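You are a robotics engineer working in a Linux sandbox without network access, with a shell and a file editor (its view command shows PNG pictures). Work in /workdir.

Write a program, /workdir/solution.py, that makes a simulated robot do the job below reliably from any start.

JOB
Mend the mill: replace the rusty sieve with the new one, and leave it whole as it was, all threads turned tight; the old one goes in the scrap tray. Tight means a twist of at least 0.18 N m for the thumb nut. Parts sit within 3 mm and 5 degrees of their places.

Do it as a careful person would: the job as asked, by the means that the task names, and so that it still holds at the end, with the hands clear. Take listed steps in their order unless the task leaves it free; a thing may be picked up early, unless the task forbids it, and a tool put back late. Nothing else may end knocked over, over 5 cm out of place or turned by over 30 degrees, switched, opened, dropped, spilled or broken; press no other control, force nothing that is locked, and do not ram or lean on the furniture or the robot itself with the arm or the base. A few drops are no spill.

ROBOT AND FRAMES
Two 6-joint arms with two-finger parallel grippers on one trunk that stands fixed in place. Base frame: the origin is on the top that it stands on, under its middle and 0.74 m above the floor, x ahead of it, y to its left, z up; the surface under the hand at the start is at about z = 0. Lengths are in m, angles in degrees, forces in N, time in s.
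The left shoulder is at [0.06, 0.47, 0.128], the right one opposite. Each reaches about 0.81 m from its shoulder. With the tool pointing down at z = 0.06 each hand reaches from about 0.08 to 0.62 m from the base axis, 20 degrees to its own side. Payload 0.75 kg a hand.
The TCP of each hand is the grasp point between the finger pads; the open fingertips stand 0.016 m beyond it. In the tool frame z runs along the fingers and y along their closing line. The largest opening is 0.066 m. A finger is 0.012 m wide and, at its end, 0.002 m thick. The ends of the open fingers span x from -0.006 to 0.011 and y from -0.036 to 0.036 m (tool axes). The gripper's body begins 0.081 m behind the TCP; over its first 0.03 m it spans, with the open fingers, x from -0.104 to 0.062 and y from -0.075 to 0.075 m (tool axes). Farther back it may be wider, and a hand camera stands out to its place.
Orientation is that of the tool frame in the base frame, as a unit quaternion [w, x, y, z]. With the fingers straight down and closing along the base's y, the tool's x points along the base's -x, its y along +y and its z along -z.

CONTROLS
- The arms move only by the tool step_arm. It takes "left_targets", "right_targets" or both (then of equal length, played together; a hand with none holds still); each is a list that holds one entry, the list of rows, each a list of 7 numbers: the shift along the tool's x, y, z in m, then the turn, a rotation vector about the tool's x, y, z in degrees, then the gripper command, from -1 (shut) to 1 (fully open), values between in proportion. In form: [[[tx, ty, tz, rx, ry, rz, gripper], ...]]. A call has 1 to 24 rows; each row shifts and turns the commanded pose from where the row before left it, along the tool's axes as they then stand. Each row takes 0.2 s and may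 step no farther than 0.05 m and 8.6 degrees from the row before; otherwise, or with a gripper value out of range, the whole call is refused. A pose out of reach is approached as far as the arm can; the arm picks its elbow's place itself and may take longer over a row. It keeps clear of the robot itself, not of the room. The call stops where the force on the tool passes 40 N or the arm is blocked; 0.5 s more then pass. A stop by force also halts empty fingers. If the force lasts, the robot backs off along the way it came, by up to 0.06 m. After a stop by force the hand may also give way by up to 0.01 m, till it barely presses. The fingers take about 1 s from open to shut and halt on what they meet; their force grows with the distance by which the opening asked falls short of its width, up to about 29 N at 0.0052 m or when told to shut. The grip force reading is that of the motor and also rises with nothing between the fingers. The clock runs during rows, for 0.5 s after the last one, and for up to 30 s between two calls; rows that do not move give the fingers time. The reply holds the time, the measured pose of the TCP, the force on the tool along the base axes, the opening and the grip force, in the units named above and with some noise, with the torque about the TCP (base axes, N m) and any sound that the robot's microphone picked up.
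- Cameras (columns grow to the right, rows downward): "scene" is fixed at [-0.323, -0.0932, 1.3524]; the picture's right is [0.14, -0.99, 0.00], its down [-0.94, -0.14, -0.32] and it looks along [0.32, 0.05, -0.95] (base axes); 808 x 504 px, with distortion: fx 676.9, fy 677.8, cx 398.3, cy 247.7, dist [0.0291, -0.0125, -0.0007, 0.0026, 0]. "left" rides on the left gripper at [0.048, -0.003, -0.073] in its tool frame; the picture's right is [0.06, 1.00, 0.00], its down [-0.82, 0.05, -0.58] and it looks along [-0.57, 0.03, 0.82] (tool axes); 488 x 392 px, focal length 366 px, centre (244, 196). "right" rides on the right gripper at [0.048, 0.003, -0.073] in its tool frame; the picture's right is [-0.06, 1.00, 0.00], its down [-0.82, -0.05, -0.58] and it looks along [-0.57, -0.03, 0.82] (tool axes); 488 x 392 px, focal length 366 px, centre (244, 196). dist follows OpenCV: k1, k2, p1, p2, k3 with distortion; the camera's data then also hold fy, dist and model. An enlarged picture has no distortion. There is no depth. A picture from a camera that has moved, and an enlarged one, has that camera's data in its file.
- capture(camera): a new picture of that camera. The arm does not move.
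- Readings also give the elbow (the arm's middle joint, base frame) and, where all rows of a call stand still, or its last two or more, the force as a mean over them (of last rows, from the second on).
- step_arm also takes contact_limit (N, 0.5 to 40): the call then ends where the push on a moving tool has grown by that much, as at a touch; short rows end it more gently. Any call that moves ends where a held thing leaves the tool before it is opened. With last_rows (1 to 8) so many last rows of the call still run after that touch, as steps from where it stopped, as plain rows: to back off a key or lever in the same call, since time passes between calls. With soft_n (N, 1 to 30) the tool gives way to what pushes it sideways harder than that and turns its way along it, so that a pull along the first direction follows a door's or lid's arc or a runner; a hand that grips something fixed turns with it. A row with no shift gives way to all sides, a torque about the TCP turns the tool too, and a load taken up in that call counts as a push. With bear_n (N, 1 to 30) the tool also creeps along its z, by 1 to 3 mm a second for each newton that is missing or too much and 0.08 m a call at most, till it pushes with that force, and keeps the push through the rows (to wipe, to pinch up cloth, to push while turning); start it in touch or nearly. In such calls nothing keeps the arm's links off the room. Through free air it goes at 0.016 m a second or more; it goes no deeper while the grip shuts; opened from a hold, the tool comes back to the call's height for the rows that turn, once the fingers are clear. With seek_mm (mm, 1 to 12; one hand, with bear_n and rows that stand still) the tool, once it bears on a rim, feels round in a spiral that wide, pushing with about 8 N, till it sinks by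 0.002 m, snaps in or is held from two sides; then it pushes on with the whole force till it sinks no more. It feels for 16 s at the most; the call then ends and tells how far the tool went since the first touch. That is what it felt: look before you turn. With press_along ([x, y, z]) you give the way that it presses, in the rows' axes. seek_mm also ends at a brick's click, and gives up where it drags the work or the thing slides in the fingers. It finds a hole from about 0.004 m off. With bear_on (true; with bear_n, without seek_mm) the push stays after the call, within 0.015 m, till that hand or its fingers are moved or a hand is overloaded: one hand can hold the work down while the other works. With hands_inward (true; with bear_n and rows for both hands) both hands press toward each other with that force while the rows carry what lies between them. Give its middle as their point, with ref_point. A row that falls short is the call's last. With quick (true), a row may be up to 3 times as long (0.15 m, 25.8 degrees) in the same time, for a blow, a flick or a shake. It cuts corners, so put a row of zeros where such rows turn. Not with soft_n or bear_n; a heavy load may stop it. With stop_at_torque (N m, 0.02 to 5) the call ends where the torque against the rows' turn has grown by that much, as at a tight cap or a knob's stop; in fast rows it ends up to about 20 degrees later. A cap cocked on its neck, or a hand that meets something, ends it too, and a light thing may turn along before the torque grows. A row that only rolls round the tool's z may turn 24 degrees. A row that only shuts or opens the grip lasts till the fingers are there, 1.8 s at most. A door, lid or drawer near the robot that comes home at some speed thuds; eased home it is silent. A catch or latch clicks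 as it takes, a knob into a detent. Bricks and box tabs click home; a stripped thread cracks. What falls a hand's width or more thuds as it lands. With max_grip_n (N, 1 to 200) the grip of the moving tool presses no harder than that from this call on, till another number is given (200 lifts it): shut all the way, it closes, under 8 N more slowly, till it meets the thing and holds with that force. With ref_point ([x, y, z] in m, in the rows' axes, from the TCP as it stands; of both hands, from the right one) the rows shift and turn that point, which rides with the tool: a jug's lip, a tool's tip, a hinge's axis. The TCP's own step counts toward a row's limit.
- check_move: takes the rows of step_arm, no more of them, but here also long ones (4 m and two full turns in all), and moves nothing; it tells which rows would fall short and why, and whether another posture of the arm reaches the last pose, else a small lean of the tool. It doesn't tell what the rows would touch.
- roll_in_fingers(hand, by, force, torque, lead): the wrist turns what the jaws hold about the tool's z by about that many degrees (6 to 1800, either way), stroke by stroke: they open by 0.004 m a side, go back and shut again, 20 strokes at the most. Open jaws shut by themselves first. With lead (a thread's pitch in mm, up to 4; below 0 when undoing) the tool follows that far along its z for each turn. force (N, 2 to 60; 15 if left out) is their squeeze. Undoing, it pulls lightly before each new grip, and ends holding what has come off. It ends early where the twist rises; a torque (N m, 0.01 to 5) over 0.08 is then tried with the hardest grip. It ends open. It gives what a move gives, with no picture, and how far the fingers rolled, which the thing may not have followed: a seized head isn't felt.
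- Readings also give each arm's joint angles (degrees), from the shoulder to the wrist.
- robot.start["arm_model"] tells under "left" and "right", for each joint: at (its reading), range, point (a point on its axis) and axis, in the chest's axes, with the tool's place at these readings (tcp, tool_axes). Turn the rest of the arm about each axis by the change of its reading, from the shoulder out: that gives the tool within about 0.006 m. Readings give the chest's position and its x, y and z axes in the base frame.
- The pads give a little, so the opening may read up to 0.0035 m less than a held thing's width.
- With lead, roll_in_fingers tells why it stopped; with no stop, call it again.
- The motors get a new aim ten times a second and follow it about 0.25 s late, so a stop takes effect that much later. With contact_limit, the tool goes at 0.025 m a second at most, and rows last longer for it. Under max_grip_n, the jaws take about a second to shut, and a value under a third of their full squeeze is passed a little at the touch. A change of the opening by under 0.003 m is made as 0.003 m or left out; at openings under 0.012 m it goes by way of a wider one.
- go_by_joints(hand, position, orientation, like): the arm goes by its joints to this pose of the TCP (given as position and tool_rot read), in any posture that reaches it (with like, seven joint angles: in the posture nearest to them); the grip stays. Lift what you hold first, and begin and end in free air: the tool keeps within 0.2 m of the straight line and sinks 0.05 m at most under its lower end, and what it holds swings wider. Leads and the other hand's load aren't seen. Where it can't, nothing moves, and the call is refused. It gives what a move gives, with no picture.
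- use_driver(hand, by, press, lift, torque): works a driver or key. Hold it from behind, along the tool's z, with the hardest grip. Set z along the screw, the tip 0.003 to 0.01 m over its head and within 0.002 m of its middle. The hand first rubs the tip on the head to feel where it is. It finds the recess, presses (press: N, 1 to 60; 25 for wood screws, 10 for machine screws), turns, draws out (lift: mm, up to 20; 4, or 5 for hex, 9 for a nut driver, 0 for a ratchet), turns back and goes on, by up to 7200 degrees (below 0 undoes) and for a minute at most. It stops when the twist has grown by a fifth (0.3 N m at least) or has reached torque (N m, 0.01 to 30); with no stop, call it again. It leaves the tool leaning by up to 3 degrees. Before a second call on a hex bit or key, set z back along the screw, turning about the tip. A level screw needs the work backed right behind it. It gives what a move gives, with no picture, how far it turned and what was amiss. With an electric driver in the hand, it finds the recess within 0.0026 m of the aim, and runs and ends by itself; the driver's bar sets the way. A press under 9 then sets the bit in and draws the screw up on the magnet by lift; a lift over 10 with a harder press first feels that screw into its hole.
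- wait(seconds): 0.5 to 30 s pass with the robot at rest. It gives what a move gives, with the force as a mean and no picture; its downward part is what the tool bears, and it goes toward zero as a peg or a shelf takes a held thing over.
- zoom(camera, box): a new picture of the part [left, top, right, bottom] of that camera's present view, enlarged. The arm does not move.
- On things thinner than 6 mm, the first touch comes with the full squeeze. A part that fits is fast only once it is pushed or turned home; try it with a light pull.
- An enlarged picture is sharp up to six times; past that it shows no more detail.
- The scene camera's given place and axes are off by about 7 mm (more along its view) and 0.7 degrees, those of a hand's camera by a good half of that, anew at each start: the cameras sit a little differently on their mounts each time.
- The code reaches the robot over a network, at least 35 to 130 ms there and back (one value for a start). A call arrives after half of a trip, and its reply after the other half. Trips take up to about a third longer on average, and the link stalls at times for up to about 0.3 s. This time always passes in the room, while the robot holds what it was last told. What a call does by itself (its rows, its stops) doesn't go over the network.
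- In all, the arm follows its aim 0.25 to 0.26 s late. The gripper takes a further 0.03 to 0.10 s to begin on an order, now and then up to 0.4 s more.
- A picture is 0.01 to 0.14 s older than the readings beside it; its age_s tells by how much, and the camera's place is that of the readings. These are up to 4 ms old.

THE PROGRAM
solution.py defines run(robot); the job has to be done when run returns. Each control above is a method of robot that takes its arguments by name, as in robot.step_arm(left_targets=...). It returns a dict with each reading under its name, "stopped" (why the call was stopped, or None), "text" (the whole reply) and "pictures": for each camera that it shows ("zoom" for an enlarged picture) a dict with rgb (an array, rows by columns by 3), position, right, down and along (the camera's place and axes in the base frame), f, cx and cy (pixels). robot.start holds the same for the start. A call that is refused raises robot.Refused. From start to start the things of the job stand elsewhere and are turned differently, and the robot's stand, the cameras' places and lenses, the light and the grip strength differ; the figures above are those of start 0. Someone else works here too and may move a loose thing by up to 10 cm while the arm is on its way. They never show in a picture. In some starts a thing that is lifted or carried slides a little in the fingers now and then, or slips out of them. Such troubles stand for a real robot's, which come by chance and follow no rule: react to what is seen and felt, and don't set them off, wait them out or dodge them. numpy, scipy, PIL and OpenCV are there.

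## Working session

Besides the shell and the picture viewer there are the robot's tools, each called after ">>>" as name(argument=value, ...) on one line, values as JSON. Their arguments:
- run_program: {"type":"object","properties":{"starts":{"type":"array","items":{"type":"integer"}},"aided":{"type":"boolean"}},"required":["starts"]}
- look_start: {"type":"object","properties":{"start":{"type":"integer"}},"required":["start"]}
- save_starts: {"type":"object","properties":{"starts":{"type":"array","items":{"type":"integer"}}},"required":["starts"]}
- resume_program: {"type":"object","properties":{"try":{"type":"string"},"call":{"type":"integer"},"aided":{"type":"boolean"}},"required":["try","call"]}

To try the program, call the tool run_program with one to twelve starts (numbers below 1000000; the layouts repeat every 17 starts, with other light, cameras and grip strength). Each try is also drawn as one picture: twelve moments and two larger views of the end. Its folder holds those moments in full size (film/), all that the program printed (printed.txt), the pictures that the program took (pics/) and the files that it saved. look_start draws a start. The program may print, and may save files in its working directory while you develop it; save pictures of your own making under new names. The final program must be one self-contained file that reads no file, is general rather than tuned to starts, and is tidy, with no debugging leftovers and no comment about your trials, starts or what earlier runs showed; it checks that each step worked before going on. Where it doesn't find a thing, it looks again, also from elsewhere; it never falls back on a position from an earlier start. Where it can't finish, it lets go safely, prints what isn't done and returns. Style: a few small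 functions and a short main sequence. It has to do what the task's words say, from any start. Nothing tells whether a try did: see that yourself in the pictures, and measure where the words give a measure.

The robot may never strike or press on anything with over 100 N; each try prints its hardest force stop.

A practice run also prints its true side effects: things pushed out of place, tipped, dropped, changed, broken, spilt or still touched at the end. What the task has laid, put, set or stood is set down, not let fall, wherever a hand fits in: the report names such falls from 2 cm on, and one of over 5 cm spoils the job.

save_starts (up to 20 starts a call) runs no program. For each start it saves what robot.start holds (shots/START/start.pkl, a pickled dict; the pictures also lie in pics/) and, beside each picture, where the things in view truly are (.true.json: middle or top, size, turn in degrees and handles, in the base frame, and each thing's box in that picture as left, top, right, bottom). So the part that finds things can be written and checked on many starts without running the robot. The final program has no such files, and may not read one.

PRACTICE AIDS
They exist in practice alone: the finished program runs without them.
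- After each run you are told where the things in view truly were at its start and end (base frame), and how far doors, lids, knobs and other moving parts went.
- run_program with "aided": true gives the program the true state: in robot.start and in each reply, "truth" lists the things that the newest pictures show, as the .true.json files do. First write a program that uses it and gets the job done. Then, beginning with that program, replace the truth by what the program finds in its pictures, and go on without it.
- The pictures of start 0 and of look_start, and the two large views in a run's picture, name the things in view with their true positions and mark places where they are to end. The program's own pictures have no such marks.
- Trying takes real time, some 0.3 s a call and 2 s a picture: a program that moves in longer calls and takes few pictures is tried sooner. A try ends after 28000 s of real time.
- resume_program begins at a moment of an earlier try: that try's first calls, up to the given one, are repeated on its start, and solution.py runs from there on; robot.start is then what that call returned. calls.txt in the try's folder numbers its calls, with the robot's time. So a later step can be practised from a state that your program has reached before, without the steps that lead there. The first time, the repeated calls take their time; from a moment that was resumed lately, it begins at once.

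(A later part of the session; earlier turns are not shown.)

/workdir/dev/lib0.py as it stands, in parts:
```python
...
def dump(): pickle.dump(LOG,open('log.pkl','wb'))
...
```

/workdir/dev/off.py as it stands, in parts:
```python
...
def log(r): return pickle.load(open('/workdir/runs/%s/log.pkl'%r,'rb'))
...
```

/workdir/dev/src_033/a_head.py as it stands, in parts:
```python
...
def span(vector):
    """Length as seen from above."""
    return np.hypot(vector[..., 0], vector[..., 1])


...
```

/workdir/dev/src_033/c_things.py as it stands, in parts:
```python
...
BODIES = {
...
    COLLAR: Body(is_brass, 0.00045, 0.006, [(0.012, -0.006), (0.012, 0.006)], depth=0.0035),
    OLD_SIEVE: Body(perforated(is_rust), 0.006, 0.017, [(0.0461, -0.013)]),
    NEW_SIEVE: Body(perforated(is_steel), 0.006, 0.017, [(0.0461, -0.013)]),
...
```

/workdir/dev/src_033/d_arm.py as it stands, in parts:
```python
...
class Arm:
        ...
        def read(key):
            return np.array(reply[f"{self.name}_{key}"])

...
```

```bash
cd /workdir && cat src/b_vision.py src/c_things.py
```

```text
# ---------------------------------------------------------------- pictures

TABLE_HUE = np.float32([0.4, 0.09])


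class View:
    """A picture as grey, yellowness and redness, less its colour cast, with its camera's pose."""

    def __init__(self, picture):
        self.f = picture["f"]
        self.centre = np.array([picture["cx"], picture["cy"]]) - 0.5
        self.eye = np.array(picture["position"])
        self.axes = np.array([picture[k] for k in ("right", "down", "along")]).T
        rgb = cv2.GaussianBlur(picture["rgb"].astype(np.float32), (0, 0), 0.75) + 12
        red, green, blue = cv2.split(np.log(rgb))
        self.tones = cv2.merge([rgb.mean(axis=2), green - blue, red - green])
        cast = self.tones[..., 1:] - TABLE_HUE
        table = (abs(cast) < [0.16, 0.13]).all(axis=2) & (self.tones[..., 0] > 110)
        if table.mean() > 0.15:
            self.tones[..., 1:] -= np.median(cast[table], axis=0)
        self.clear = np.ones_like(red)
        self.surveyed = False

    def project(self, points):
        seen = (points - self.eye) @ self.axes
        return self.centre + self.f * seen[..., :2] / np.maximum(seen[..., 2:], 1e-3)

    def hide(self, pixels):
        cv2.fillConvexPoly(self.clear, cv2.convexHull(np.int32(pixels)), 0)
        cv2.polylines(self.clear, [cv2.convexHull(np.int32(pixels))], True, 0, 7)

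    def sample(self, pixels, blur=0.0):
        """The tones at these pixels, and whether each is in clear view."""
        tones = cv2.GaussianBlur(self.tones, (0, 0), blur) if blur > 0.5 else self.tones
        maps = pixels.astype(np.float32), None, cv2.INTER_LINEAR
        return cv2.remap(tones, *maps), cv2.remap(self.clear, *maps) > 0.99

    def share(self, colour, middle, radius):
        """How much of what shows of a level circle has this colour."""
        tones, clear = self.sample(self.project(middle + circle(radius, 0)[None, :, :3]))
        return np.sum(colour(*cv2.split(tones)) & clear) / max(clear.sum(), 1)

    def plan(self, corners, level, cell):
        """The picture laid on a level grid: its points, tones and what is in view."""
        x, y = np.meshgrid(*(np.arange(*ends, cell) for ends in corners.T[:2]))
        points = np.dstack([x, y, np.full_like(x, level)])
        blur = 0.3 * cell * self.f / max(self.eye[2] - level, 0.05)
        return points, *self.sample(self.project(points), blur)


# An outline has a row for each point: its place, its tangent and the kind of
# change that the picture shows across it.
ANY, LIGHTER, DARKER, YELLOWER = range(4)


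def circle(radius, level, kind=ANY, count=96, lobes=0.0):
    angle = np.linspace(0, 2 * np.pi, count, endpoint=False)
    radius = radius + lobes * np.cos(12 * angle)
    points = np.c_[radius * np.cos(angle), radius * np.sin(angle), np.full(count, level)]
    tangents = unit(np.roll(points, -1, axis=0) - np.roll(points, 1, axis=0))
    return np.c_[points, tangents, np.full(count, kind)]


def line(start, end, kind, count=20):
    points = start + np.linspace(0.12, 0.88, count)[:, None] * (end - start)
    return np.c_[points, np.tile(unit(end - start), (count, 1)), np.full(count, kind)]


def find_edges(view, pixels, normals, kinds, reach):
    """Along each normal: how far off the best edge is, its weight, and if it is in view."""
    steps = np.arange(-reach - 1.5, reach + 1.6, 0.5)
    tones, clear = view.sample(pixels[:, None] + steps[:, None] * normals[:, None])
    clear, steps = clear[:, 4:] & clear[:, :-4], steps[2:-2]
    grey, yellow, red = np.moveaxis(tones[:, 4:] - tones[:, :-4], 2, 0)
    grey = grey / (cv2.blur(tones[..., 0], (13, 1))[:, 2:-2] + 1)
    changes = [np.sqrt(grey ** 2 + yellow ** 2 + red ** 2), grey, -grey, yellow - np.maximum(red, 0)]
    rows = np.arange(len(pixels))
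    change = np.stack(changes)[kinds.astype(int), rows] * clear
    middle = change[:, 1:-1]
    peaks = (middle >= change[:, :-2]) & (middle > change[:, 2:]) & clear[:, 2:] & clear[:, :-2]
    score = np.sqrt(np.maximum(middle, 0)) * peaks * np.exp(-0.5 * (steps[1:-1] / reach) ** 2)
    best = score.argmax(axis=1) + 1
    before, peak, after = (change[rows, best + k] for k in (-1, 0, 1))
    between = np.clip((after - before) / np.maximum(2 * peak - before - after, 1e-6), -1, 1)
    weights = np.clip((peak - 0.04) / 0.08, 0, 1) * (score.max(axis=1) > 0)
    return steps[best] + 0.25 * between, weights, clear[:, len(steps) // 2]


@dataclass
class Fit:
    place: np.ndarray
    axes: np.ndarray
    quality: float  # share of the outline in view that lies on an edge
    seen: float  # share of the outline in view


def fit_outline(view, outline, place, axes, slack, reaches):
    """Shift and turn an outline, by about the slack, onto the picture's edges."""
    def pose(change):
        change = change * slack
        return place + change[:3], turn(change[3:]) @ axes

    def pixels(change, along=0.0):
        origin, frame = pose(change)
        return view.project(origin + (outline[:, :3] + along * outline[:, 3:6]) @ frame.T)

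    change = np.zeros(6)
    for reach in reaches:
        now = pixels(change)
        normals = unit(pixels(change, 1e-4) - now)[:, ::-1] * [-1, 1]
        off, weights, seen = find_edges(view, now, normals, outline[:, 6], reach)
        slopes = np.array([((pixels(change + 1e-3 * e) - now) * normals).sum(axis=1) * 1e3
                           for e in np.eye(6)])
        step = np.zeros(6)
        for scale in np.geomspace(reach, max(reach / 8, 0.4), 6):
            trust = 0.3 * weights / (1 + ((off - step @ slopes) / scale) ** 2) ** 2 / scale ** 2
            step = np.linalg.solve(slopes * trust @ slopes.T + np.eye(6),
                                   slopes * trust @ off - change)
        change += step
    hits = (abs(off - step @ slopes) < 0.8) & (weights > 0.2)
    return Fit(*pose(change), hits.sum() / max(seen.sum(), 20), seen.mean())


def ring_mean(values, clear, inner, outer, waves=0):
    """For each cell of a plan, the mean of the values on a ring round it."""
    y, x = np.mgrid[-outer:outer + 1, -outer:outer + 1]
    ring = np.clip(np.minimum(np.hypot(x, y) - inner, outer - np.hypot(x, y)) + 1, 0, 1)
    ring /= ring.sum()
    angle = waves * np.arctan2(y, x)

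    def total(image, kernel):
        return cv2.filter2D(np.float32(image * clear), -1, kernel, borderType=cv2.BORDER_CONSTANT)

    found = total(np.real(values), ring * np.cos(angle))
    if waves:
        found += total(np.imag(values), ring * np.sin(angle))
    return found / np.maximum(total(1.0, ring), 0.45)


def likely_places(view, thing, level, corners):
    """Where discs of the thing's size and colour stand on this level, the likeliest first."""
    cells = 10
    points, tones, clear = view.plan(corners, level + thing.face, thing.radius / cells)
    grey, yellow, red = cv2.split(tones)
    clear = cv2.erode(np.float32(clear), np.ones((3, 3)))
    tones = np.dstack([np.log(grey + 1), yellow, red])
    slope = (cv2.Sobel(tones, -1, 1, 0, ksize=5) + 1j * cv2.Sobel(tones, -1, 0, 1, ksize=5)) / 128
    grain = (slope ** 2).sum(axis=2) / ((abs(slope) ** 2).sum(axis=2) + 0.03 ** 2)
    edged = ring_mean(grain, clear, cells, cells, waves=2)
    coloured = ring_mean(thing.colour(grey, yellow, red), clear, 0, cells - 1)
    apart = ring_mean(is_ground(grey, yellow, red), clear, cells + 1, cells + 4)
    score = edged * np.minimum(coloured / 0.6, 1) * np.minimum(apart / thing.apart, 1)
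    for place, radius in ROBOT_FEET:
        score *= span(points - place) > radius + thing.radius - 0.03
    for _ in range(3):
        best = np.unravel_index(score.argmax(), score.shape)
        if score[best] > 0.25:
            yield points[best] - thing.face * UP
        score *= span(points - points[best]) > thing.radius


def fit_thing(view, thing, place, axes=np.eye(3), rise=0.001, lean=0.5):
    """The best fit of the thing near this pose; rise and lean say how far off those may be."""
    pixel = np.linalg.norm(place + thing.face * UP - view.eye) / view.f
    reach = np.clip((0.002 + 0.06 * thing.radius) / pixel, 3, 30)
    slack = np.array([0.004, 0.004, rise, lean, lean, 5.0 * (len(thing.yaws) > 1)])
    reaches = np.round(np.geomspace(reach, 2, 5))
    nudges = [0 * UP] + [0.003 * toward(way) for way in range(0, 360, 90)]
    return max((fit_outline(view, thing.outline, place + nudge, axes @ turn(yaw * UP), slack, reaches)
                for nudge in nudges for yaw in thing.yaws), key=lambda fit: fit.quality)


def patches(view, colour, level, corners, least):
    """The points, a millimetre apart, of each patch of this colour and the least area on a level."""
    points, tones, clear = view.plan(corners, level, 0.001)
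    labels = cv2.connectedComponents(cv2.medianBlur(np.uint8(colour(*cv2.split(tones)) & clear), 7))[1]
    sizes = np.bincount(labels.ravel())
    return [points[labels == k] for k in np.argsort(-sizes) if k and sizes[k] > least * 1e6]


def find_square(view, thing, level, corners):
    for patch in patches(view, thing.colour, level + thing.face, corners, 0.003):
        middle, sides, yaw = cv2.minAreaRect(np.float32(patch[:, :2]))
        if np.allclose(sides, 2 * thing.radius, atol=0.018):
            return Fit(np.r_[middle, level], turn(yaw * UP), 1.0, 1.0)
    return None


def find_in(view, thing, level, corners=WORKSPACE):
    """The thing, wherever it stands on this level in the picture, or None."""
    if thing.outline is None:
        return find_square(view, thing, level, corners)
    rise, lean = (0.002, 0.5) if view.surveyed else (0.01, 3.0)
    best = None
    for place in likely_places(view, thing, level, corners):
        fit, rim = Fit(place, np.eye(3), 1.0, 1.0), circle(thing.radius, thing.face, YELLOWER)
        size = np.ptp(view.project(place + rim[:, :3])[:, 0])
        if thing.radius > 0.05:
            fit = fit_outline(view, rim, place, fit.axes, np.array([0.01, 0.01, rise, lean, lean, 0]),
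                              np.round(np.geomspace(np.clip(size / 10, 4, 40), 3, 5)))
        fit = fit_thing(view, thing, fit.place, fit.axes, rise, lean)
        if fit.quality > thing.quality:
            return fit
        if size < 45 and fit.quality > (best.quality if best else 0.8 * thing.quality):
            best = fit
    return best


def red_bearing(view, middle, radius, least):
    """The bearing of a red patch of the least area about that far from the middle, or None."""
    for patch in patches(view, is_red, middle[2], square(middle, radius + 0.08), least):
        way = patch.mean(axis=0) - middle
        if abs(span(way) - radius) < 0.3 * radius:
            return bearing(way)
    return None


def silhouettes(view, body, level, corners):
    """The patches of about the body's colour and size."""
    found = patches(view, body.colour, level, corners, 0.3 * body.area)
    return [patch for patch in found if len(patch) < 5e6 * body.area]


def touching_planes(view, patch):
    """Planes through the camera that touch a patch: each one's outward normal and its offset."""
    ways = circle(1, 0, count=24)[:, :3]
    normals = unit(np.cross(patch[(patch @ ways.T).argmax(axis=0)] - view.eye, np.cross(UP, ways)))
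    return np.c_[normals, normals @ view.eye]


def fit_body(planes, body):
    """How many of the planes the body can touch at once, with its middle and its axis then."""
    order = np.arange(1500)
    height = 1 - (order + 0.5) / len(order) * (2 if body.one_way_up else 1)
    axes = unit(np.c_[np.cos(2.4 * order), np.sin(2.4 * order), height / np.sqrt(1 - height ** 2)])
    radii, levels = np.transpose(body.profile)
    along = (axes @ planes[:, :3].T)[..., None]
    offsets = planes[:, 3] - (radii * np.sqrt(1 - along ** 2) + levels * along).max(axis=2)
    terms, trust = np.c_[planes[:, :3], np.ones(len(planes))], np.ones_like(offsets)
    for scale in np.geomspace(0.02, 0.0018, 7):
        weighted = terms.T * trust[:, None]
        # The unknowns are the middle and a small swelling of all the patches.
        answers = np.linalg.solve(weighted @ terms + np.diag([1e-6, 1e-6, 1e-6, 20]),
                                  weighted @ offsets[..., None])[..., 0]
        trust = 1 / (1 + ((offsets - answers @ terms.T) / scale) ** 2) ** 2
    foot_levels = answers[:, 2] - body.level * (axes[:, 2] - span(axes) / 2)
    scores = trust.sum(axis=1) * (abs(answers[:, 3]) < 0.0015) * (foot_levels > -0.004)
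    best = scores.argmax()
    return scores[best], answers[best, :3], axes[best]


# ---------------------------------------------------------------- things

def is_table(grey, yellow, red):
    return (yellow > 0.22) & (yellow < 0.62) & (red > -0.06) & (red < 0.2) & (grey > 70)


def is_steel(grey, yellow, red):
    return (yellow < 0.25) & (abs(red) < 0.13) & (grey > 80)


def is_brass(grey, yellow, red):
    return (yellow + red > 0.72) & (red < 0.5 * yellow)


def is_rust(grey, yellow, red):
    return (red > 0.18) & (red < 0.65) & (red > 0.6 * yellow)


def is_black(grey, yellow, red):
    return (grey < 100) & (yellow < 0.2) & (abs(red) < 0.12)


def is_blue(grey, yellow, red):
    return (red < -0.09) & (yellow < 0.05)


def is_red(grey, yellow, red):
    return red > 0.45 + 0.7 * np.maximum(yellow, 0)


def is_ground(grey, yellow, red):
    return is_table(grey, yellow, red) | is_blue(grey, yellow, red)


def morph(image, operation, size):
    return cv2.morphologyEx(np.float32(image), operation, cv2.getStructuringElement(cv2.MORPH_ELLIPSE, (size, size)))


def perforated(colour):
    """A test for sheet of this colour with small holes in it, on a plan with millimetre cells."""
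    def test(grey, yellow, red):
        dips = morph(np.log(grey + 1) + red, cv2.MORPH_BLACKHAT, 9)
        dips = dips > np.maximum(0.17, 0.4 * morph(dips, cv2.MORPH_DILATE, 5))
        _, labels, boxes, _ = cv2.connectedComponentsWithStats(np.uint8(dips))
        holes = ((boxes[:, 2:4].max(axis=1) < 9) & (boxes[:, 4] > 2))[labels]
        holes &= cv2.blur(np.float32(colour(grey, yellow, red)), (9, 9)) > 0.4
        return morph(holes, cv2.MORPH_CLOSE, 19) > 0

    return test


def is_knurled(grey, yellow, red):
    """A test for a black, ribbed lump, on a plan with millimetre cells."""
    ribbed = morph(np.log(grey + 1) + red, cv2.MORPH_GRADIENT, 3) > 0.1
    alone = morph(is_ground(grey, yellow, red), cv2.MORPH_CLOSE, 45) > 0
    dark = (grey < 42) | ((ribbed | alone) & (grey < 120) & (yellow < 0.15) & (red < 0.12))
    return morph(morph(cv2.medianBlur(np.uint8(dark), 5), cv2.MORPH_CLOSE, 11), cv2.MORPH_OPEN, 13) > 0


def is_bowl(grey, yellow, red):
    return ((yellow < 0.27) & (red > -0.07) & (grey > 60)) | is_rust(grey, yellow, red)


@dataclass(frozen=True, eq=False)
class Thing:
    """A round thing. It is found by its face, a level disc, and gripped below its top."""
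    name: str
    colour: Callable
    radius: float
    face: float
    outline: np.ndarray = None
    width: float = 0.0
    top: float = 0.0
    depth: float = 0.0
    seat: float = 0.0  # height of its foot in the mill
    hollow: float = 0.0  # how far the post goes in before it meets the bore
    apart: float = 0.5  # share of the ground that shows round its face
    yaws: tuple = (0,)
    quality: float = 0.5
    girth: float = 0.057  # radius of its widest round part


def hub(radius, level):
    return np.vstack([circle(radius, level, count=64), circle(0.0055, level, count=24)])


def sieve(name, colour):
    outline = np.vstack([circle(0.0563, 0.004, count=240), hub(0.0105, 0.0245)])
    return Thing(name, colour, 0.0563, 0.004, outline, width=0.021, top=0.024, depth=0.014,
                 seat=0.036, quality=0.55)


POST_TOP = 0.091
MILL = Thing("mill", is_bowl, 0.0962, 0.084,
             np.vstack([circle(0.0962, 0.084, count=120), circle(0.0904, 0.0842, count=120),
                        circle(0.0588, 0.0361, DARKER)]), quality=0.45)
TRAY = Thing("scrap tray", is_blue, 0.081, 0.02)
NUT = Thing("thumb nut", is_black, 0.016, 0.019, circle(0.01605, 0.019, count=144, lobes=0.00057),
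            width=0.0315, top=0.019, depth=0.014, seat=0.082, yaws=(0, 10, 20), quality=0.6, girth=0.017)
COLLAR = Thing("brass collar", is_brass, 0.012, 0.012, hub(0.01195, 0.012),
               width=0.024, top=0.012, depth=0.008, seat=0.070, girth=0.013)
CRANK = Thing("crank", is_steel, 0.016, 0.032, hub(0.016, 0.032),
              width=0.032, top=0.032, depth=0.009, seat=0.038, hollow=0.022, apart=0.15, quality=0.62, girth=0.03)
OLD_SIEVE = sieve("rusty sieve", is_rust)
NEW_SIEVE = sieve("new sieve", is_steel)
SIEVES = OLD_SIEVE, NEW_SIEVE


@dataclass
class Body:
    """The round piece of a part by which it is found and gripped when it has fallen."""
    colour: Callable
    area: float  # as seen from most sides
    level: float  # height of its gripped middle over the part's foot
    profile: list  # radii, each with its height over that middle
    depth: float = 0.005  # how far past the middle the fingertips go
    swing: float = 40  # how far the hand may lean to stand the part up
    one_way_up: bool = False


KNOB = [(0.0058, -0.0227), (0.0092, -0.0154), (0.0109, 0.0042), (0.0075, 0.013)]
BODIES = {
    CRANK: Body(is_red, 0.0005, 0.084, KNOB, depth=0.008, swing=10, one_way_up=True),
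    NUT: Body(is_knurled, 0.0008, 0.012, [(0.01, -0.012), (0.016, -0.006), (0.016, 0.007)], one_way_up=True),
    COLLAR: Body(is_brass, 0.00045, 0.006, [(0.012, -0.006), (0.012, 0.006)], depth=0.0035),
    OLD_SIEVE: Body(perforated(is_rust), 0.006, 0.017, [(0.0461, -0.013)]),
    NEW_SIEVE: Body(perforated(is_steel), 0.006, 0.017, [(0.0461, -0.013)]),
}
```

```bash
cd /workdir && cat dev/harness.py; cat dev/rec.sh; cat dev/build.sh; cat dev/show.py; sh dev/rec.sh 034_start12 200
```

```text
# ======== harness
import pickle, traceback, functools, inspect
np.set_printoptions(precision=1, suppress=True, linewidth=250)
LOG=[]; STATE=dict(t=0,n=0,depth=0,truth=None,tag='')
def fmt(x):
    if isinstance(x,Thing): return x.name
    if isinstance(x,Arm): return x.name
    if isinstance(x,(Bench,View)) or callable(x): return ''
    if isinstance(x,Fit): return 'Fit(%s tilt %.1f q %.2f seen %.2f)'%(x.place*1e3,tilt(x.axes),x.quality,x.seen)
    if isinstance(x,np.ndarray): return str(x*1e3) if x.shape==(3,) else ''
    if isinstance(x,Body): return [k.name for k,b in BODIES.items() if b is x][0]
    if isinstance(x,tuple): return ' '.join(map(fmt,x))
    if isinstance(x,float): return '%.4g'%x
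    return str(x)
def say(*a): print('%6.1f #%d'%(STATE['t'],STATE['n']),'. '*STATE['depth']+' '.join(str(x) for x in a if str(x)))
def traced(f,enter=True,extra=None):
    @functools.wraps(f)
    def g(*a,**k):
        head=f.__name__+' '+' '.join(s for s in map(fmt,a) if s); old=STATE['tag']
        if enter: say('>',head); STATE['tag']=head
        STATE['depth']+=1
        try: r=f(*a,**k)
        except Failed as e:
            if not getattr(e,'told',0): e.told=1; say('FAILED',e)
            raise
        finally: STATE['depth']-=1; STATE['tag']=old
        if r is not None or not enter or extra: say('<',head,'=',fmt(r),extra(r,*a) if extra else '')
        return r
    return g
TN={'mill':'food mill bowl','crank':'paddle crank'}
def true_of(r,view,thing,*a):
    LOG[-1].setdefault('fits',[]).append((thing.name,r and (r.place,r.axes,r.quality)))
    t={t['name']:t for t in STATE['truth'] or []}.get(TN.get(thing.name,thing.name))
    return 'pic %d'%(len(LOG)-1)+(' true %s yaw %s tilt %s'%(np.int32(np.round(np.r_[t['centre'][:2],t['foot_top_z'][0]]*1e3)),t['yaw'],t['tilt']) if t else '')
for _n in 'locate survey mill_stands handle_bearing knob_bearing pick set_down slip_on unscrew tighten get_ready free_spot stands_at take_apart scrap_sieve put_on back_off retrieve measure_fallen stand_up aim_crank map_room'.split():
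    if _n in globals(): globals()[_n]=traced(globals()[_n])
meet_nut=traced(meet_nut,False)
STEPS=[(n,globals().get(f.__name__,f),*r) for n,f,*r in STEPS]
check_hold=(lambda f:lambda arm:(lambda old,r:say('hold',old*1e3,'->',arm.held_place*1e3,'w',arm.width,'tilt',turn_of(arm.axes@arm.held_axes@turn(-bearing((arm.axes@arm.held_axes)[:,0])*UP))) or r)(arm.held_place,f(arm)))(check_hold)
_fit=fit_thing
def fit_thing(*a,**k): return _fit(*a,**k) if inspect.stack(0)[1].function=='find_in' else traced(_fit,False,true_of)(*a,**k)
find_in=traced(find_in,False,true_of)
Arm.find_camera=traced(Arm.find_camera,False,lambda r,a:fmt(a.camera-a.camera_given))
H=[]
_creep=Arm.creep
def creep(s,goal,*a,**k):
    r=_creep(s,goal,*a,**k); H.append('%.1f,%.1f,%.1f|%.0f,%.0f'%(*((s.place-goal)*1e3),(s.read_place[2]-s.aim_place[2])*1e3,s.push)); return r
Arm.creep=creep
def hist(*a):
    s=' '.join(H); H.clear(); return s
Arm.sink=traced(Arm.sink,False,hist); Arm.rise=traced(Arm.rise,False,hist)
Arm.roll=traced(Arm.roll,False,lambda r,a,*x:'twist %.2f push %.0f w %.4f'%(a.twist,a.push,a.width))
_look=Arm.look
def look(s,*a,**k):
    v=_look(s,*a,**k); LOG[-1].update(h=s.name,eye=v.eye,axes=v.axes,p=s.place,R=s.axes,w=float(s.width),surveyed=s.surveyed); return v
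Arm.look=look
_mf=measure_fallen
def measure_fallen(arm,body,place,*a):
    r=_mf(arm,body,place,*a); th=[k for k,b in BODIES.items() if b is body][0]
    for e in LOG[-4:]: e['body']=(th.name,r,place)
    t=[t for e in LOG[-4:] for t in e['truth'] or [] if t['name']==TN.get(th.name,th.name)]
    say('  pics',len(LOG)-4,'..',t and {k:t[-1][k] for k in ('centre','yaw','tilt')})
    return r
DEBUG=dict(on=0,b=None)
def peek(arm,tag):
    if DEBUG['on'] and PEEK:
        old,STATE['tag']=STATE['tag'],tag; arm.look(); DEBUG['b'].scene(square(arm.place*[1.1,1.1,0]+[.03,0,0],0.17)); STATE['tag']=old
        t=[t for e in LOG[-2:] for t in e['truth'] or [] if t['name']==TN.get(DEBUG['on'].name,DEBUG['on'].name)]
        say('  peek',tag,len(LOG)-2,'w',arm.width,t and {k:t[-1][k] for k in ('centre','yaw','tilt')})
def wrapped(f,before=None,after=None):
    def g(*a,**k):
        before and before(*a); r=f(*a,**k); after and after(*a); return r
    return g
stand_up=wrapped(stand_up,lambda b,a,p,*x:DEBUG.update(on=p,b=b),lambda *a:DEBUG.update(on=0))
Arm.rise=wrapped(Arm.rise,lambda a,*x:peek(a,'prerise'))
Arm.sink=wrapped(Arm.sink,lambda a,*x:a.held and peek(a,'presink'),lambda a,*x:a.held and peek(a,'sunk'))
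set_down=wrapped(set_down,lambda b,a,*x:peek(a,'lifted'))
back_off=wrapped(back_off,lambda b:DEBUG.update(on=0))
PEEK=0
DROP=dict(left=None,open=0,done=set(),width=0)
_pick=pick
def pick(bench,arm,part):
    key=part.name,bench.is_mounted(part); DROP['left']=None
    if key not in DROP['done'] and RNG.random()<CHANCE.get(key,0):
        DROP.update(left=RNG.uniform(*RANGE),arm=arm,out=key[1],mill=bench.places[MILL]); say('PLAN DROP',key,DROP['left'])
    DROP['done'].add(key)
    return _pick(bench,arm,part)
def inject(k):
    arm=DROP.get('arm')
    if not arm or not arm.held or arm.name+'_targets' not in k: return
    p,R=arm.aim_place,arm.aim_axes
    for row in k[arm.name+'_targets'][0]:
        if DROP['left'] is not None:
            p,R=p+R@row[:3],R@turn(row[3:6]); d=span(p-DROP['mill'])
            if (d>DROP['left']-0.02 if DROP['out'] else d<DROP['left']+0.02): DROP.update(left=None,open=1); say('INJECTED DROP',arm.held.name,'%.3f'%d)
        if DROP['open']: row[6]=(arm.held_width+0.01)/0.033-1
class Spy:
    def __init__(s,robot): s.r=robot; s.start=robot.start; s.Refused=robot.Refused
    def __getattr__(s,n):
        def call(**k):
            if n=='step_arm': inject(k)
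            r=getattr(s.r,n)(**k); STATE['n']+=1
            if DROP['open']:
                DROP['open']=0; r=s.r.step_arm(**{DROP['arm'].name+'_targets':[[[0]*6+[-1]]]}); STATE['n']+=1
            STATE['t']=r.get('time_s',STATE['t'])
            for p in (r.get('pictures') or {}).values():
                STATE['truth']=r.get('truth'); LOG.append(dict(tag=STATE['tag'],h='scene',pic=p,eye=np.array(p['position']),axes=np.array([p[k] for k in ('right','down','along')]).T,truth=r.get('truth'),n=STATE['n']))
            if n not in ('capture','zoom'):
                x=[l[:170] for l in r['text'].split('\n') if not l.lstrip().startswith(('left','right','chest','time_s','stops so')) and 'joints allow' not in l]
                if x: say('NOTE',x)
            return r
        return call
THINGS={t.name:t for t in (MILL,TRAY,*BODIES)}
class Dump(pickle.Pickler):
    def persistent_id(s,o): return o.name if isinstance(o,Thing) else 'robot' if isinstance(o,Spy) else o.__name__ if o is Bench or o is Arm else None
class Load(pickle.Unpickler):
    def persistent_load(s,k): return dict(THINGS,robot=STATE['spy'],Bench=Bench,Arm=Arm)[k]
def snapshot(bench):
    with open('state_%d.pkl'%STATE['n'],'wb') as f: Dump(f).dump((bench,bench.robot.start,STATE['n'],STATE['step']))
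_attempt=attempt
def attempt(bench,*steps):
    STATE['step']=([f for _,f in STEPS]+[back_off]).index(steps[-1]); snapshot(bench); say('ATTEMPT',STATE['step'],len(steps))
    STATE['tries']=STATE.get('tries',0)+(len(steps)>1)
    if STATE['tries']>MAXTRIES or len(LOG)>MAXPICS or STATE['step']>LASTSTEP: raise SystemExit
    return _attempt(bench,*steps)
_run=run
def run(robot):
    global RNG
    spy=STATE['spy']=Spy(robot); RNG=np.random.default_rng(SEED+int(abs(robot.start['left_position'][1])*1e4))
    try:
        if RESUME:
            import glob
            st=robot.start; S=[(Load(open(f,'rb')).load(),f) for f in glob.glob(RESUME)]
            (bench,spy.start,STATE['n'],k),f=min(S,key=lambda s:sum(np.abs(a.read_place-st[a.name+'_position']).sum() for a in s[0][0].arms)); say('RESUMED',f); FIX(bench)
            for a in bench.arms:
                if np.abs(a.read_place-st[a.name+'_position']).sum()>0.002: a.note(st); a.aim_place,a.aim_axes,a.grip=a.read_place,a.read_axes,float(np.clip(a.width/0.033-1,-1,1))
            for _,step in STEPS[k:]:
                if not any(attempt(bench,recover,step) for _ in range(8)): break
        else: _run(spy)
        say('END')
    except SystemExit: say('CUT SHORT')
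    except Exception: say('CRASH',traceback.format_exc()[-700:])
    finally: pickle.dump(LOG,open('log.pkl','wb')); print(' '*3000)
FIX=lambda b:0
CHANCE,SEED,RESUME,MAXTRIES,MAXPICS,LASTSTEP={},0,None,7,260,9
RANGE=(0.03,0.17)
# recovery digest
grep -E 'INJ|FAILED|NOTE|> retrieve|< measure_f|  pics|  peek|> stand_up|CRASH|CUT' runs/$1/printed.txt | sed -E 's/(\. )+//; s/; the commanded pose.*//; s/ +/ /g; s/measure_fallen (left|right)/mf/' | cut -c1-${2:-150}
cd /workdir; cat src/[a-e]_*.py > solution.py; [ "$1" = final ] || { cat dev/harness.py; echo "$1"; } >> solution.py; python3 -c "import solution" && rm -rf __pycache__; date
# usage: show.py cols scale run:idx ...   (draws logged fits)
import sys
exec(open('/workdir/dev/off.py').read())
TH={t.name:t for t in (MILL,TRAY,NUT,COLLAR,CRANK,OLD_SIEVE,NEW_SIEVE)}
cols,k=int(sys.argv[1]),float(sys.argv[2]); ims=[]; C={}
for a in sys.argv[3:]:
    r,ii=a.split(':'); r=r.replace('_','_start'); L=C.setdefault(r,None) or log(r); C[r]=L
    for i in map(int,ii.split(',')):
        e=L[i]; v=hand(e); kk=k*488/v.rgb.shape[1]
        im=cv2.resize(v.rgb[:,:,::-1],None,fx=kk,fy=kk,interpolation=cv2.INTER_CUBIC if kk>1 else cv2.INTER_AREA); txt=''
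        for n,f in e.get('fits',[]):
            if f and n in TH and TH[n].outline is not None: draw(v,TH[n].outline[::2],f[0],f[1],kk,im)
            txt+=' %s'%(f and round(f[2],2))
        if e.get('body') and e['body'][1]:
            b=BODIES[TH[e['body'][0]]]; m,a=e['body'][1]; R=Rotation.align_vectors([a],[UP])[0].as_matrix()
            draw(v,np.vstack([circle(r,z,count=30) for r,z in b.profile]),m,R,kk,im)
        cv2.putText(im,'%s:%d %s%s'%(r[9:],i,e['tag'][:24],txt),(3,14),0,0.5,(0,255,0),1)
        o=np.zeros((int(392*k),int(488*k),3),np.uint8); h,w=min(o.shape[0],im.shape[0]),min(o.shape[1],im.shape[1]); o[:h,:w]=im[:h,:w]; ims.append(o)
grid(ims,cols)
 259.6 #251 INJECTED DROP thumb nut 0.149
 263.1 #253 FAILED the thumb nut slipped from the fingers
 266.0 #255 > retrieve thumb nut
 279.2 #269 pics 61 .. {'centre': [0.189, 0.181, 0.01], 'yaw': -73.0, 'tilt': 0}
 310.4 #298 INJECTED DROP brass collar 0.047
 313.7 #300 FAILED the brass collar slipped from the fingers
 316.6 #302 > retrieve brass collar
 329.6 #316 pics 74 .. {'centre': [0.154, 0.08, 0.05], 'yaw': 137.0, 'tilt': 90}
 349.5 #334 pics 83 .. {'centre': [0.154, 0.08, 0.05], 'yaw': 137.0, 'tilt': 90}
 395.3 #373 pics 100 .. {'centre': [0.154, 0.08, 0.05], 'yaw': 137.0, 'tilt': 90}
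 445.2 #420 > retrieve brass collar
 459.4 #435 pics 113 .. {'centre': [0.154, 0.082, 0.05], 'yaw': 138.0, 'tilt': 90}
 471.3 #444 NOTE ['stopped in row 1 (left hand): the force on the tool passed its limit at 46 N (the readings are from after the stop)
 471.3 #444 FAILED the left arm met something
 477.9 #449 > retrieve brass collar
 488.7 #461 pics 122 .. {'centre': [0.154, 0.082, 0.05], 'yaw': 138.0, 'tilt': 90}
 507.4 #477 pics 129 .. {'centre': [0.154, 0.082, 0.05], 'yaw': 138.0, 'tilt': 90}
 521.3 #493 pics 135 .. {'centre': [0.154, 0.082, 0.05], 'yaw': 138.0, 'tilt': 90}
 537.7 #506 pics 141 .. {'centre': [0.154, 0.082, 0.05], 'yaw': 138.0, 'tilt': 90}
 546.0 #511 NOTE ['stopped in row 1 (left hand): the force on the tool passed its limit at 52 N (the readings are from after the stop)
 546.0 #511 FAILED the left arm met something
 552.9 #516 > retrieve brass collar
 564.6 #529 pics 148 .. {'centre': [0.154, 0.082, 0.05], 'yaw': 138.0, 'tilt': 90}
 588.4 #549 pics 156 .. {'centre': [0.154, 0.082, 0.05], 'yaw': 138.0, 'tilt': 90}
 599.9 #556 NOTE ['stopped in row 3 (left hand): the force on the tool passed its limit at 40 N (the readings are from after the stop)
 599.9 #556 FAILED the left arm met something
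 606.3 #561 > retrieve brass collar
 618.3 #574 pics 165 .. {'centre': [0.154, 0.082, 0.05], 'yaw': 138.0, 'tilt': 90}
 642.1 #594 pics 173 .. {'centre': [0.154, 0.082, 0.05], 'yaw': 138.0, 'tilt': 90}
 654.2 #602 NOTE ['stopped in row 1 (left hand): the force on the tool passed its limit at 47 N (the readings are from after the stop)
 654.2 #602 FAILED the left arm met something
 660.8 #607 > retrieve brass collar
 672.5 #620 pics 182 .. {'centre': [0.154, 0.082, 0.05], 'yaw': 138.0, 'tilt': 90}
 697.7 #641 pics 190 .. {'centre': [0.154, 0.082, 0.05], 'yaw': 138.0, 'tilt': 90}
 713.3 #654 pics 195 .. {'centre': [0.154, 0.082, 0.05], 'yaw': 138.0, 'tilt': 90}
 736.4 #673 pics 203 .. {'centre': [0.154, 0.082, 0.05], 'yaw': 138.0, 'tilt': 90}
 750.5 #685 pics 208 .. {'centre': [0.154, 0.082, 0.05], 'yaw': 138.0, 'tilt': 90}
 787.0 #717 FAILED the brass collar was not found
 790.1 #718 > retrieve brass collar
 801.6 #731 pics 228 .. {'centre': [0.154, 0.082, 0.05], 'yaw': 138.0, 'tilt': 90}
 820.1 #746 pics 235 .. {'centre': [0.154, 0.082, 0.05], 'yaw': 138.0, 'tilt': 90}
 833.5 #758 pics 240 .. {'centre': [0.154, 0.082, 0.05], 'yaw': 138.0, 'tilt': 90}
 855.6 #777 pics 248 .. {'centre': [0.154, 0.082, 0.05], 'yaw': 138.0, 'tilt': 90}
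 869.3 #789 pics 253 .. {'centre': [0.154, 0.082, 0.05], 'yaw': 138.0, 'tilt': 90}
 905.6 #821 FAILED the brass collar was not found
 905.6 #821 CUT SHORT
```

```bash
cd /workdir && python3 dev/show.py 4 0.9 034_12:74,75,76,77,113,114,115,116 && sh dev/rec.sh 034_start1 | head -12; grep -n -B12 -A3 "#444 NOTE" runs/034_start12/printed.txt | cut -c1-220
```

```text
 270.1 #250 INJECTED DROP brass collar 0.055
 273.8 #252 FAILED the brass collar slipped from the fingers
 275.4 #253 > retrieve brass collar
 292.8 #267 pics 63 .. {'centre': [0.197, -0.103, 0.05], 'yaw': 40.0, 'tilt': 90}
 373.4 #342 > retrieve brass collar
 390.6 #357 pics 92 .. {'centre': [0.197, -0.103, 0.05], 'yaw': 41.0, 'tilt': 90}
 427.8 #391 FAILED the brass collar was not found
 431.2 #392 > retrieve brass collar
 445.9 #405 pics 116 .. {'centre': [0.197, -0.103, 0.05], 'yaw': 41.0, 'tilt': 90}
 482.6 #439 FAILED the brass collar was not found
 485.9 #440 > retrieve brass collar
 500.7 #453 pics 140 .. {'centre': [0.197, -0.103, 0.05], 'yaw': 41.0, 'tilt': 90}
```

View /workdir/dev/m.png

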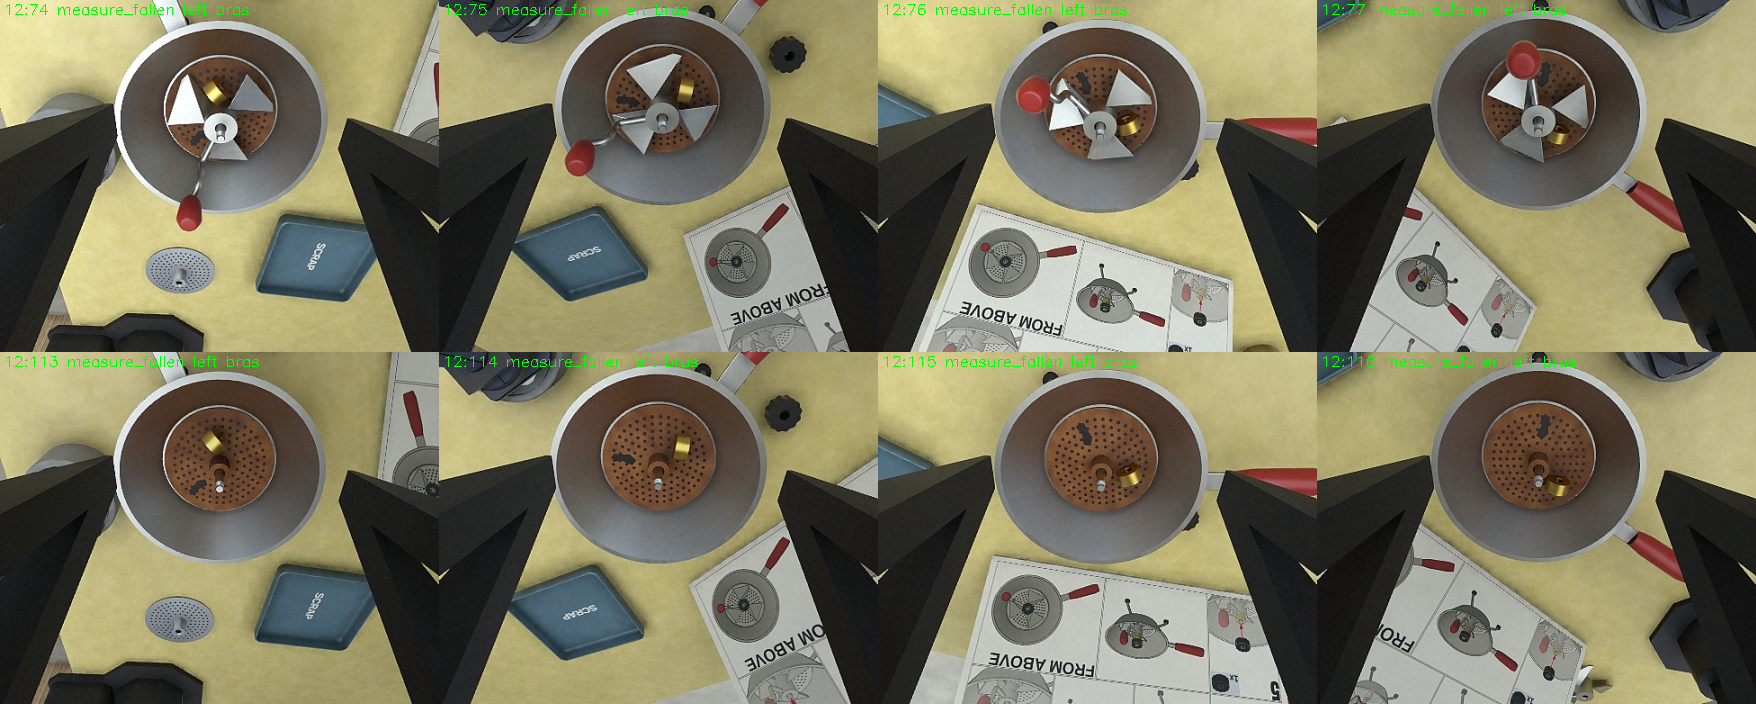

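```bash
cd /workdir && cat dev/off.py dev/t1.py; grep -n -B14 -A2 "#444 " runs/034_start12/printed.txt | cut -c1-200 | head -40
```

```text
import pickle,json,glob,cv2,numpy as np
np.set_printoptions(precision=2,suppress=True,linewidth=220)
for f in sorted(glob.glob('/workdir/src/[a-c]_*.py')): exec(open(f).read())
def scene(s):
    d=pickle.load(open('/workdir/shots/%d/start.pkl'%s,'rb'))['pictures']['scene']
    K=np.array([[d['f'],0,d['cx']],[0,d['fy'],d['cy']],[0,0,1]]); d=dict(d); d['rgb']=cv2.undistort(d['rgb'],K,np.array(d['dist'],float))
    t=json.load(open(glob.glob('/workdir/shots/%d/pics/*scene.true.json'%s)[0]))
    t=[v for v in t.values() if isinstance(v,list)][0]
    v=View(d); v.rgb=d['rgb']; return v,{x['name']:x for x in t}
def corners(width,side): return np.array([[0.0121,0.0104,-0.004],[0.0087,0,0.016],[-0.0018,0,0.016],[-0.0089,0.0019,-0.004]])*[1,side,1]+[0,side*width/2,0]
def hand(e):
    v=View(e['pic']); v.rgb=e['pic']['rgb']; v.eye,v.axes=e['eye'],e['axes']
    if e['h']!='scene':
      for side in (-1,1):
        U,A,B,L=v.project(e['p']+corners(e['w'],side)@e['R'].T); U=A+(U-A)*4; L=B+(L-B)*4
        cv2.fillPoly(v.clear,[np.int32([U,A,B,L,[U[0],L[1]]])],0)
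      v.clear=cv2.erode(v.clear,np.ones((7,7)))
    return v
def log(r): return pickle.load(open('/workdir/runs/%s/log.pkl'%r,'rb'))
def draw(view,O,p,R,k=1,im=None,col=(0,255,0)):
    if im is None: im=cv2.resize(view.rgb[:,:,::-1],None,fx=k,fy=k,interpolation=cv2.INTER_CUBIC)
    for u in view.project(p+O[:,:3]@R.T):
        u=np.round((u+.5)*k-.5).astype(int)
        if 0<=u[0]<im.shape[1] and 0<=u[1]<im.shape[0]: cv2.circle(im,tuple(map(int,u)),1 if k>1 else 0,col,-1)
    return im
def grid(ims,cols,name='/workdir/dev/m.png'):
    ims=list(ims)
    while len(ims)%cols: ims.append(0*ims[0])
    cv2.imwrite(name,np.vstack([np.hstack(ims[i:i+cols]) for i in range(0,len(ims),cols)]))
exec(open('/workdir/dev/off.py').read())
L=log('021_start20')
for part,idx in ((NUT,range(7,11)),(NUT,range(135,139)),(NUT,range(141,145)),(COLLAR,range(135,139))):
    b=BODIES[part]; ch=[]; t=[t for i in idx for t in L[i]['truth'] if t['name']==part.name][0]; c=np.array(t['centre'])
    for i in idx:
        v=hand(L[i]); f=silhouettes(v,b,c[2],square(c,0.16)); f.sort(key=lambda p:span(p.mean(0)-c)); ch.append([touching_planes(v,p) for p in f[:2]]+[np.zeros((0,4))])
    fits=[fit_body(p,b) for p in map(np.vstack,product(*ch)) if len(p)>24]
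    r=max(fits,key=lambda f:f[0],default=None); print(part.name,[len(x)-1 for x in ch],r and (r[0].round(),r[1]*1e3,r[2],np.degrees(np.arccos(r[2][2])).round()),c*1e3,t['tilt'])
# height of nut from near view
for d in sorted(glob.glob('runs/019*')+glob.glob('runs/022*')):
    L=log(d[5:]); o=[]
    for part in (NUT,COLLAR,CRANK,NEW_SIEVE):
      E=[e for e in L if e['tag'].startswith('locate') and part.name in e['tag'] and e['h']!='scene' and e.get('fits') and e['fits'][-1][1]]
      if E:
        e=E[-1]; p=e['fits'][-1][1][0]; v=hand(e)
        for dz in (0.002,0.008)[:1+(part is NUT)]:
            top=p+part.face*UP; q=v.eye+(top-v.eye)*(1-dz/(v.eye[2]-top[2]))-part.face*UP
            f=fit_thing(v,part,q,rise=0.003); o.append('%.1f(%.2f)'%(f.place[2]*1e3,f.quality))
    print(d[5:],*o)
231- 445.2 #420 . . . < fit_thing crank [310.  490.   -1.2] = Fit([308.6 490.1  -1.4] tilt 0.1 q 0.91 seen 1.00) pic 110 true [325 485   0] yaw -15.0 tilt 0
232- 445.2 #420 . . < stands_at left crank [310.  490.   -1.2] = True
233- 445.2 #420 > retrieve brass collar
234- 445.2 #420 . > locate left mill
235- 451.7 #425 . . < find_in mill -0.001185 = Fit([156.4  50.2  -0.8] tilt 0.1 q 0.92 seen 0.96) pic 111 true [159 102   0] yaw -90.0 tilt 0
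236- 451.7 #425 . < locate left mill = [156.6  50.2  -0.8]
237- 451.7 #425 . > stands_at left brass collar [156.6  50.2  69.2]
238- 451.7 #426 . . < fit_thing brass collar [156.6  50.2  69.2] = Fit([156.7  46.8  69.3] tilt 0.0 q 0.47 seen 1.00) pic 112 true [154  82  34] yaw 138.0 tilt 90
239- 451.7 #426 . < stands_at left brass collar [156.6  50.2  69.2] = False
240- 451.7 #426 . > measure_fallen left brass collar [157.2  48.9  50. ] 0.33
241- 459.4 #435 .   pics 113 .. {'centre': [0.154, 0.082, 0.05], 'yaw': 138.0, 'tilt': 90}
242- 464.6 #438 . < find_in brass collar 0 = None pic 117 true [154  82  34] yaw 138.0 tilt 90
243- 464.6 #439 . < find_in brass collar 0 = None pic 118 true [154  82  34] yaw 138.0 tilt 90
244- 467.6 #441 . < find_in brass collar -0.001185 = Fit([561.2 508.4  -1.3] tilt 0.0 q 0.43 seen 1.00) pic 119 true [154  82  34] yaw 138.0 tilt 90
245: 471.3 #444 . NOTE ['stopped in row 1 (left hand): the force on the tool passed its limit at 46 N (the readings are from after the stop); the commanded pose is now the measured one']
246: 471.3 #444 . FAILED the left arm met something
247-Mishap: the left arm met something.
248: 471.3 #444 ATTEMPT 1 2
249: 471.3 #444 > back_off 
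250- 474.6 #447 . < rise left 0.025 = None 0.5,0.1,-16.3|-9,-8 1.2,-0.0,-0.9|-11,-8
251- 477.9 #449 > retrieve brass collar
```

```bash
cd /workdir && cat > dev/t3.py <<'E'
# crops of collar in all measure_fallen pictures with masks
import sys
exec(open('/workdir/dev/off.py').read())
name=sys.argv[1]; part={t.name:t for t in BODIES}[name]
S=[]
for d in sorted(glob.glob('runs/0[23]*')):
    try: L=log(d[5:])
    except Exception: continue
    seen=set(); i=0
    while i<len(L):
        e=L[i]
        if e.get('body') and e['body'][0]==name and len(e['body'])>2:
            E=L[i:i+4]; t=[t for e in E for t in e['truth'] or [] if t['name']=={'crank':'paddle crank'}.get(name,name)]
            if t:
                t=t[-1]; c=np.array(t['centre']); key=(tuple(np.round(c*100)),round(E[0]['eye'][2]*20))
                if key not in seen and span(c-e['body'][2])<0.13: seen.add(key); S.append((d[5:],i,E,t))
            i+=4
        else: i+=1
pickle.dump(S,open('dev/fallen_%s.pkl'%name.split()[-1],'wb'))
for r,i,E,t in S: print(r,i,t['centre'],t['tilt'],t['yaw'],E[0]['eye'][2].round(2),E[0]['body'][1] and (E[0]['body'][1][0]*1e3,E[0]['body'][1][1]))
E
python3 dev/t3.py "brass collar"; python3 dev/t3.py "thumb nut"
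```

```text
033_start40 110 [0.299, 0.234, 0.011] 90 -70.0 0.35 (array([298.43, 230.05,  10.86]), array([-0.93, -0.36,  0.07]))
033_start40 114 [0.299, 0.234, 0.011] 90 -70.0 0.27 (array([298.89, 230.02,  10.83]), array([-0.93, -0.36,  0.07]))
034_start1 63 [0.197, -0.103, 0.05] 90 40.0 0.35 None
034_start12 74 [0.154, 0.08, 0.05] 90 137.0 0.35 None
034_start5 63 [0.249, 0.167, 0.006] 0 -83.0 0.35 None
034_start6 64 [0.147, 0.025, 0.045] 180 -41.0 0.35 (array([144.96,  23.32,  50.36]), array([-0.83,  0.16,  0.54]))
034_start6 79 [0.147, 0.025, 0.045] 180 -41.0 0.28 (array([145.33,  23.19,  48.18]), array([0.2 , 0.33, 0.92]))
034_start9 63 [0.169, 0.139, 0.05] 90 165.0 0.35 (array([173.11, 138.18,  52.77]), array([0.64, 0.75, 0.16]))
034_start9 97 [0.169, 0.139, 0.05] 90 165.0 0.28 None
021_start20 7 [0.174, 0.085, 0.054] 90 20.0 0.3 None
021_start20 59 [0.172, 0.086, 0.054] 90 19.0 0.3 None
034_start14 46 [0.247, -0.123, 0.049] 180 -37.0 0.36 (array([ 250.11, -116.32,   43.69]), array([-0.34, -0.65,  0.68]))
034_start14 65 [0.246, -0.124, 0.049] 180 -37.0 0.28 (array([ 253.29, -120.09,   42.01]), array([ 0.49,  0.49, -0.72]))
034_start8 46 [0.221, -0.065, 0.057] 100 175.0 0.35 (array([223.45, -64.74,  56.52]), array([-0.26,  0.58,  0.77]))
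034_start8 62 [0.218, -0.063, 0.054] 90 -158.0 0.36 (array([220.23, -65.97,  53.91]), array([ 0.34, -0.94,  0.01]))
034_start8 66 [0.218, -0.063, 0.054] 90 -158.0 0.29 (array([219.87, -65.47,  55.76]), array([-0.41,  0.87,  0.27]))
```

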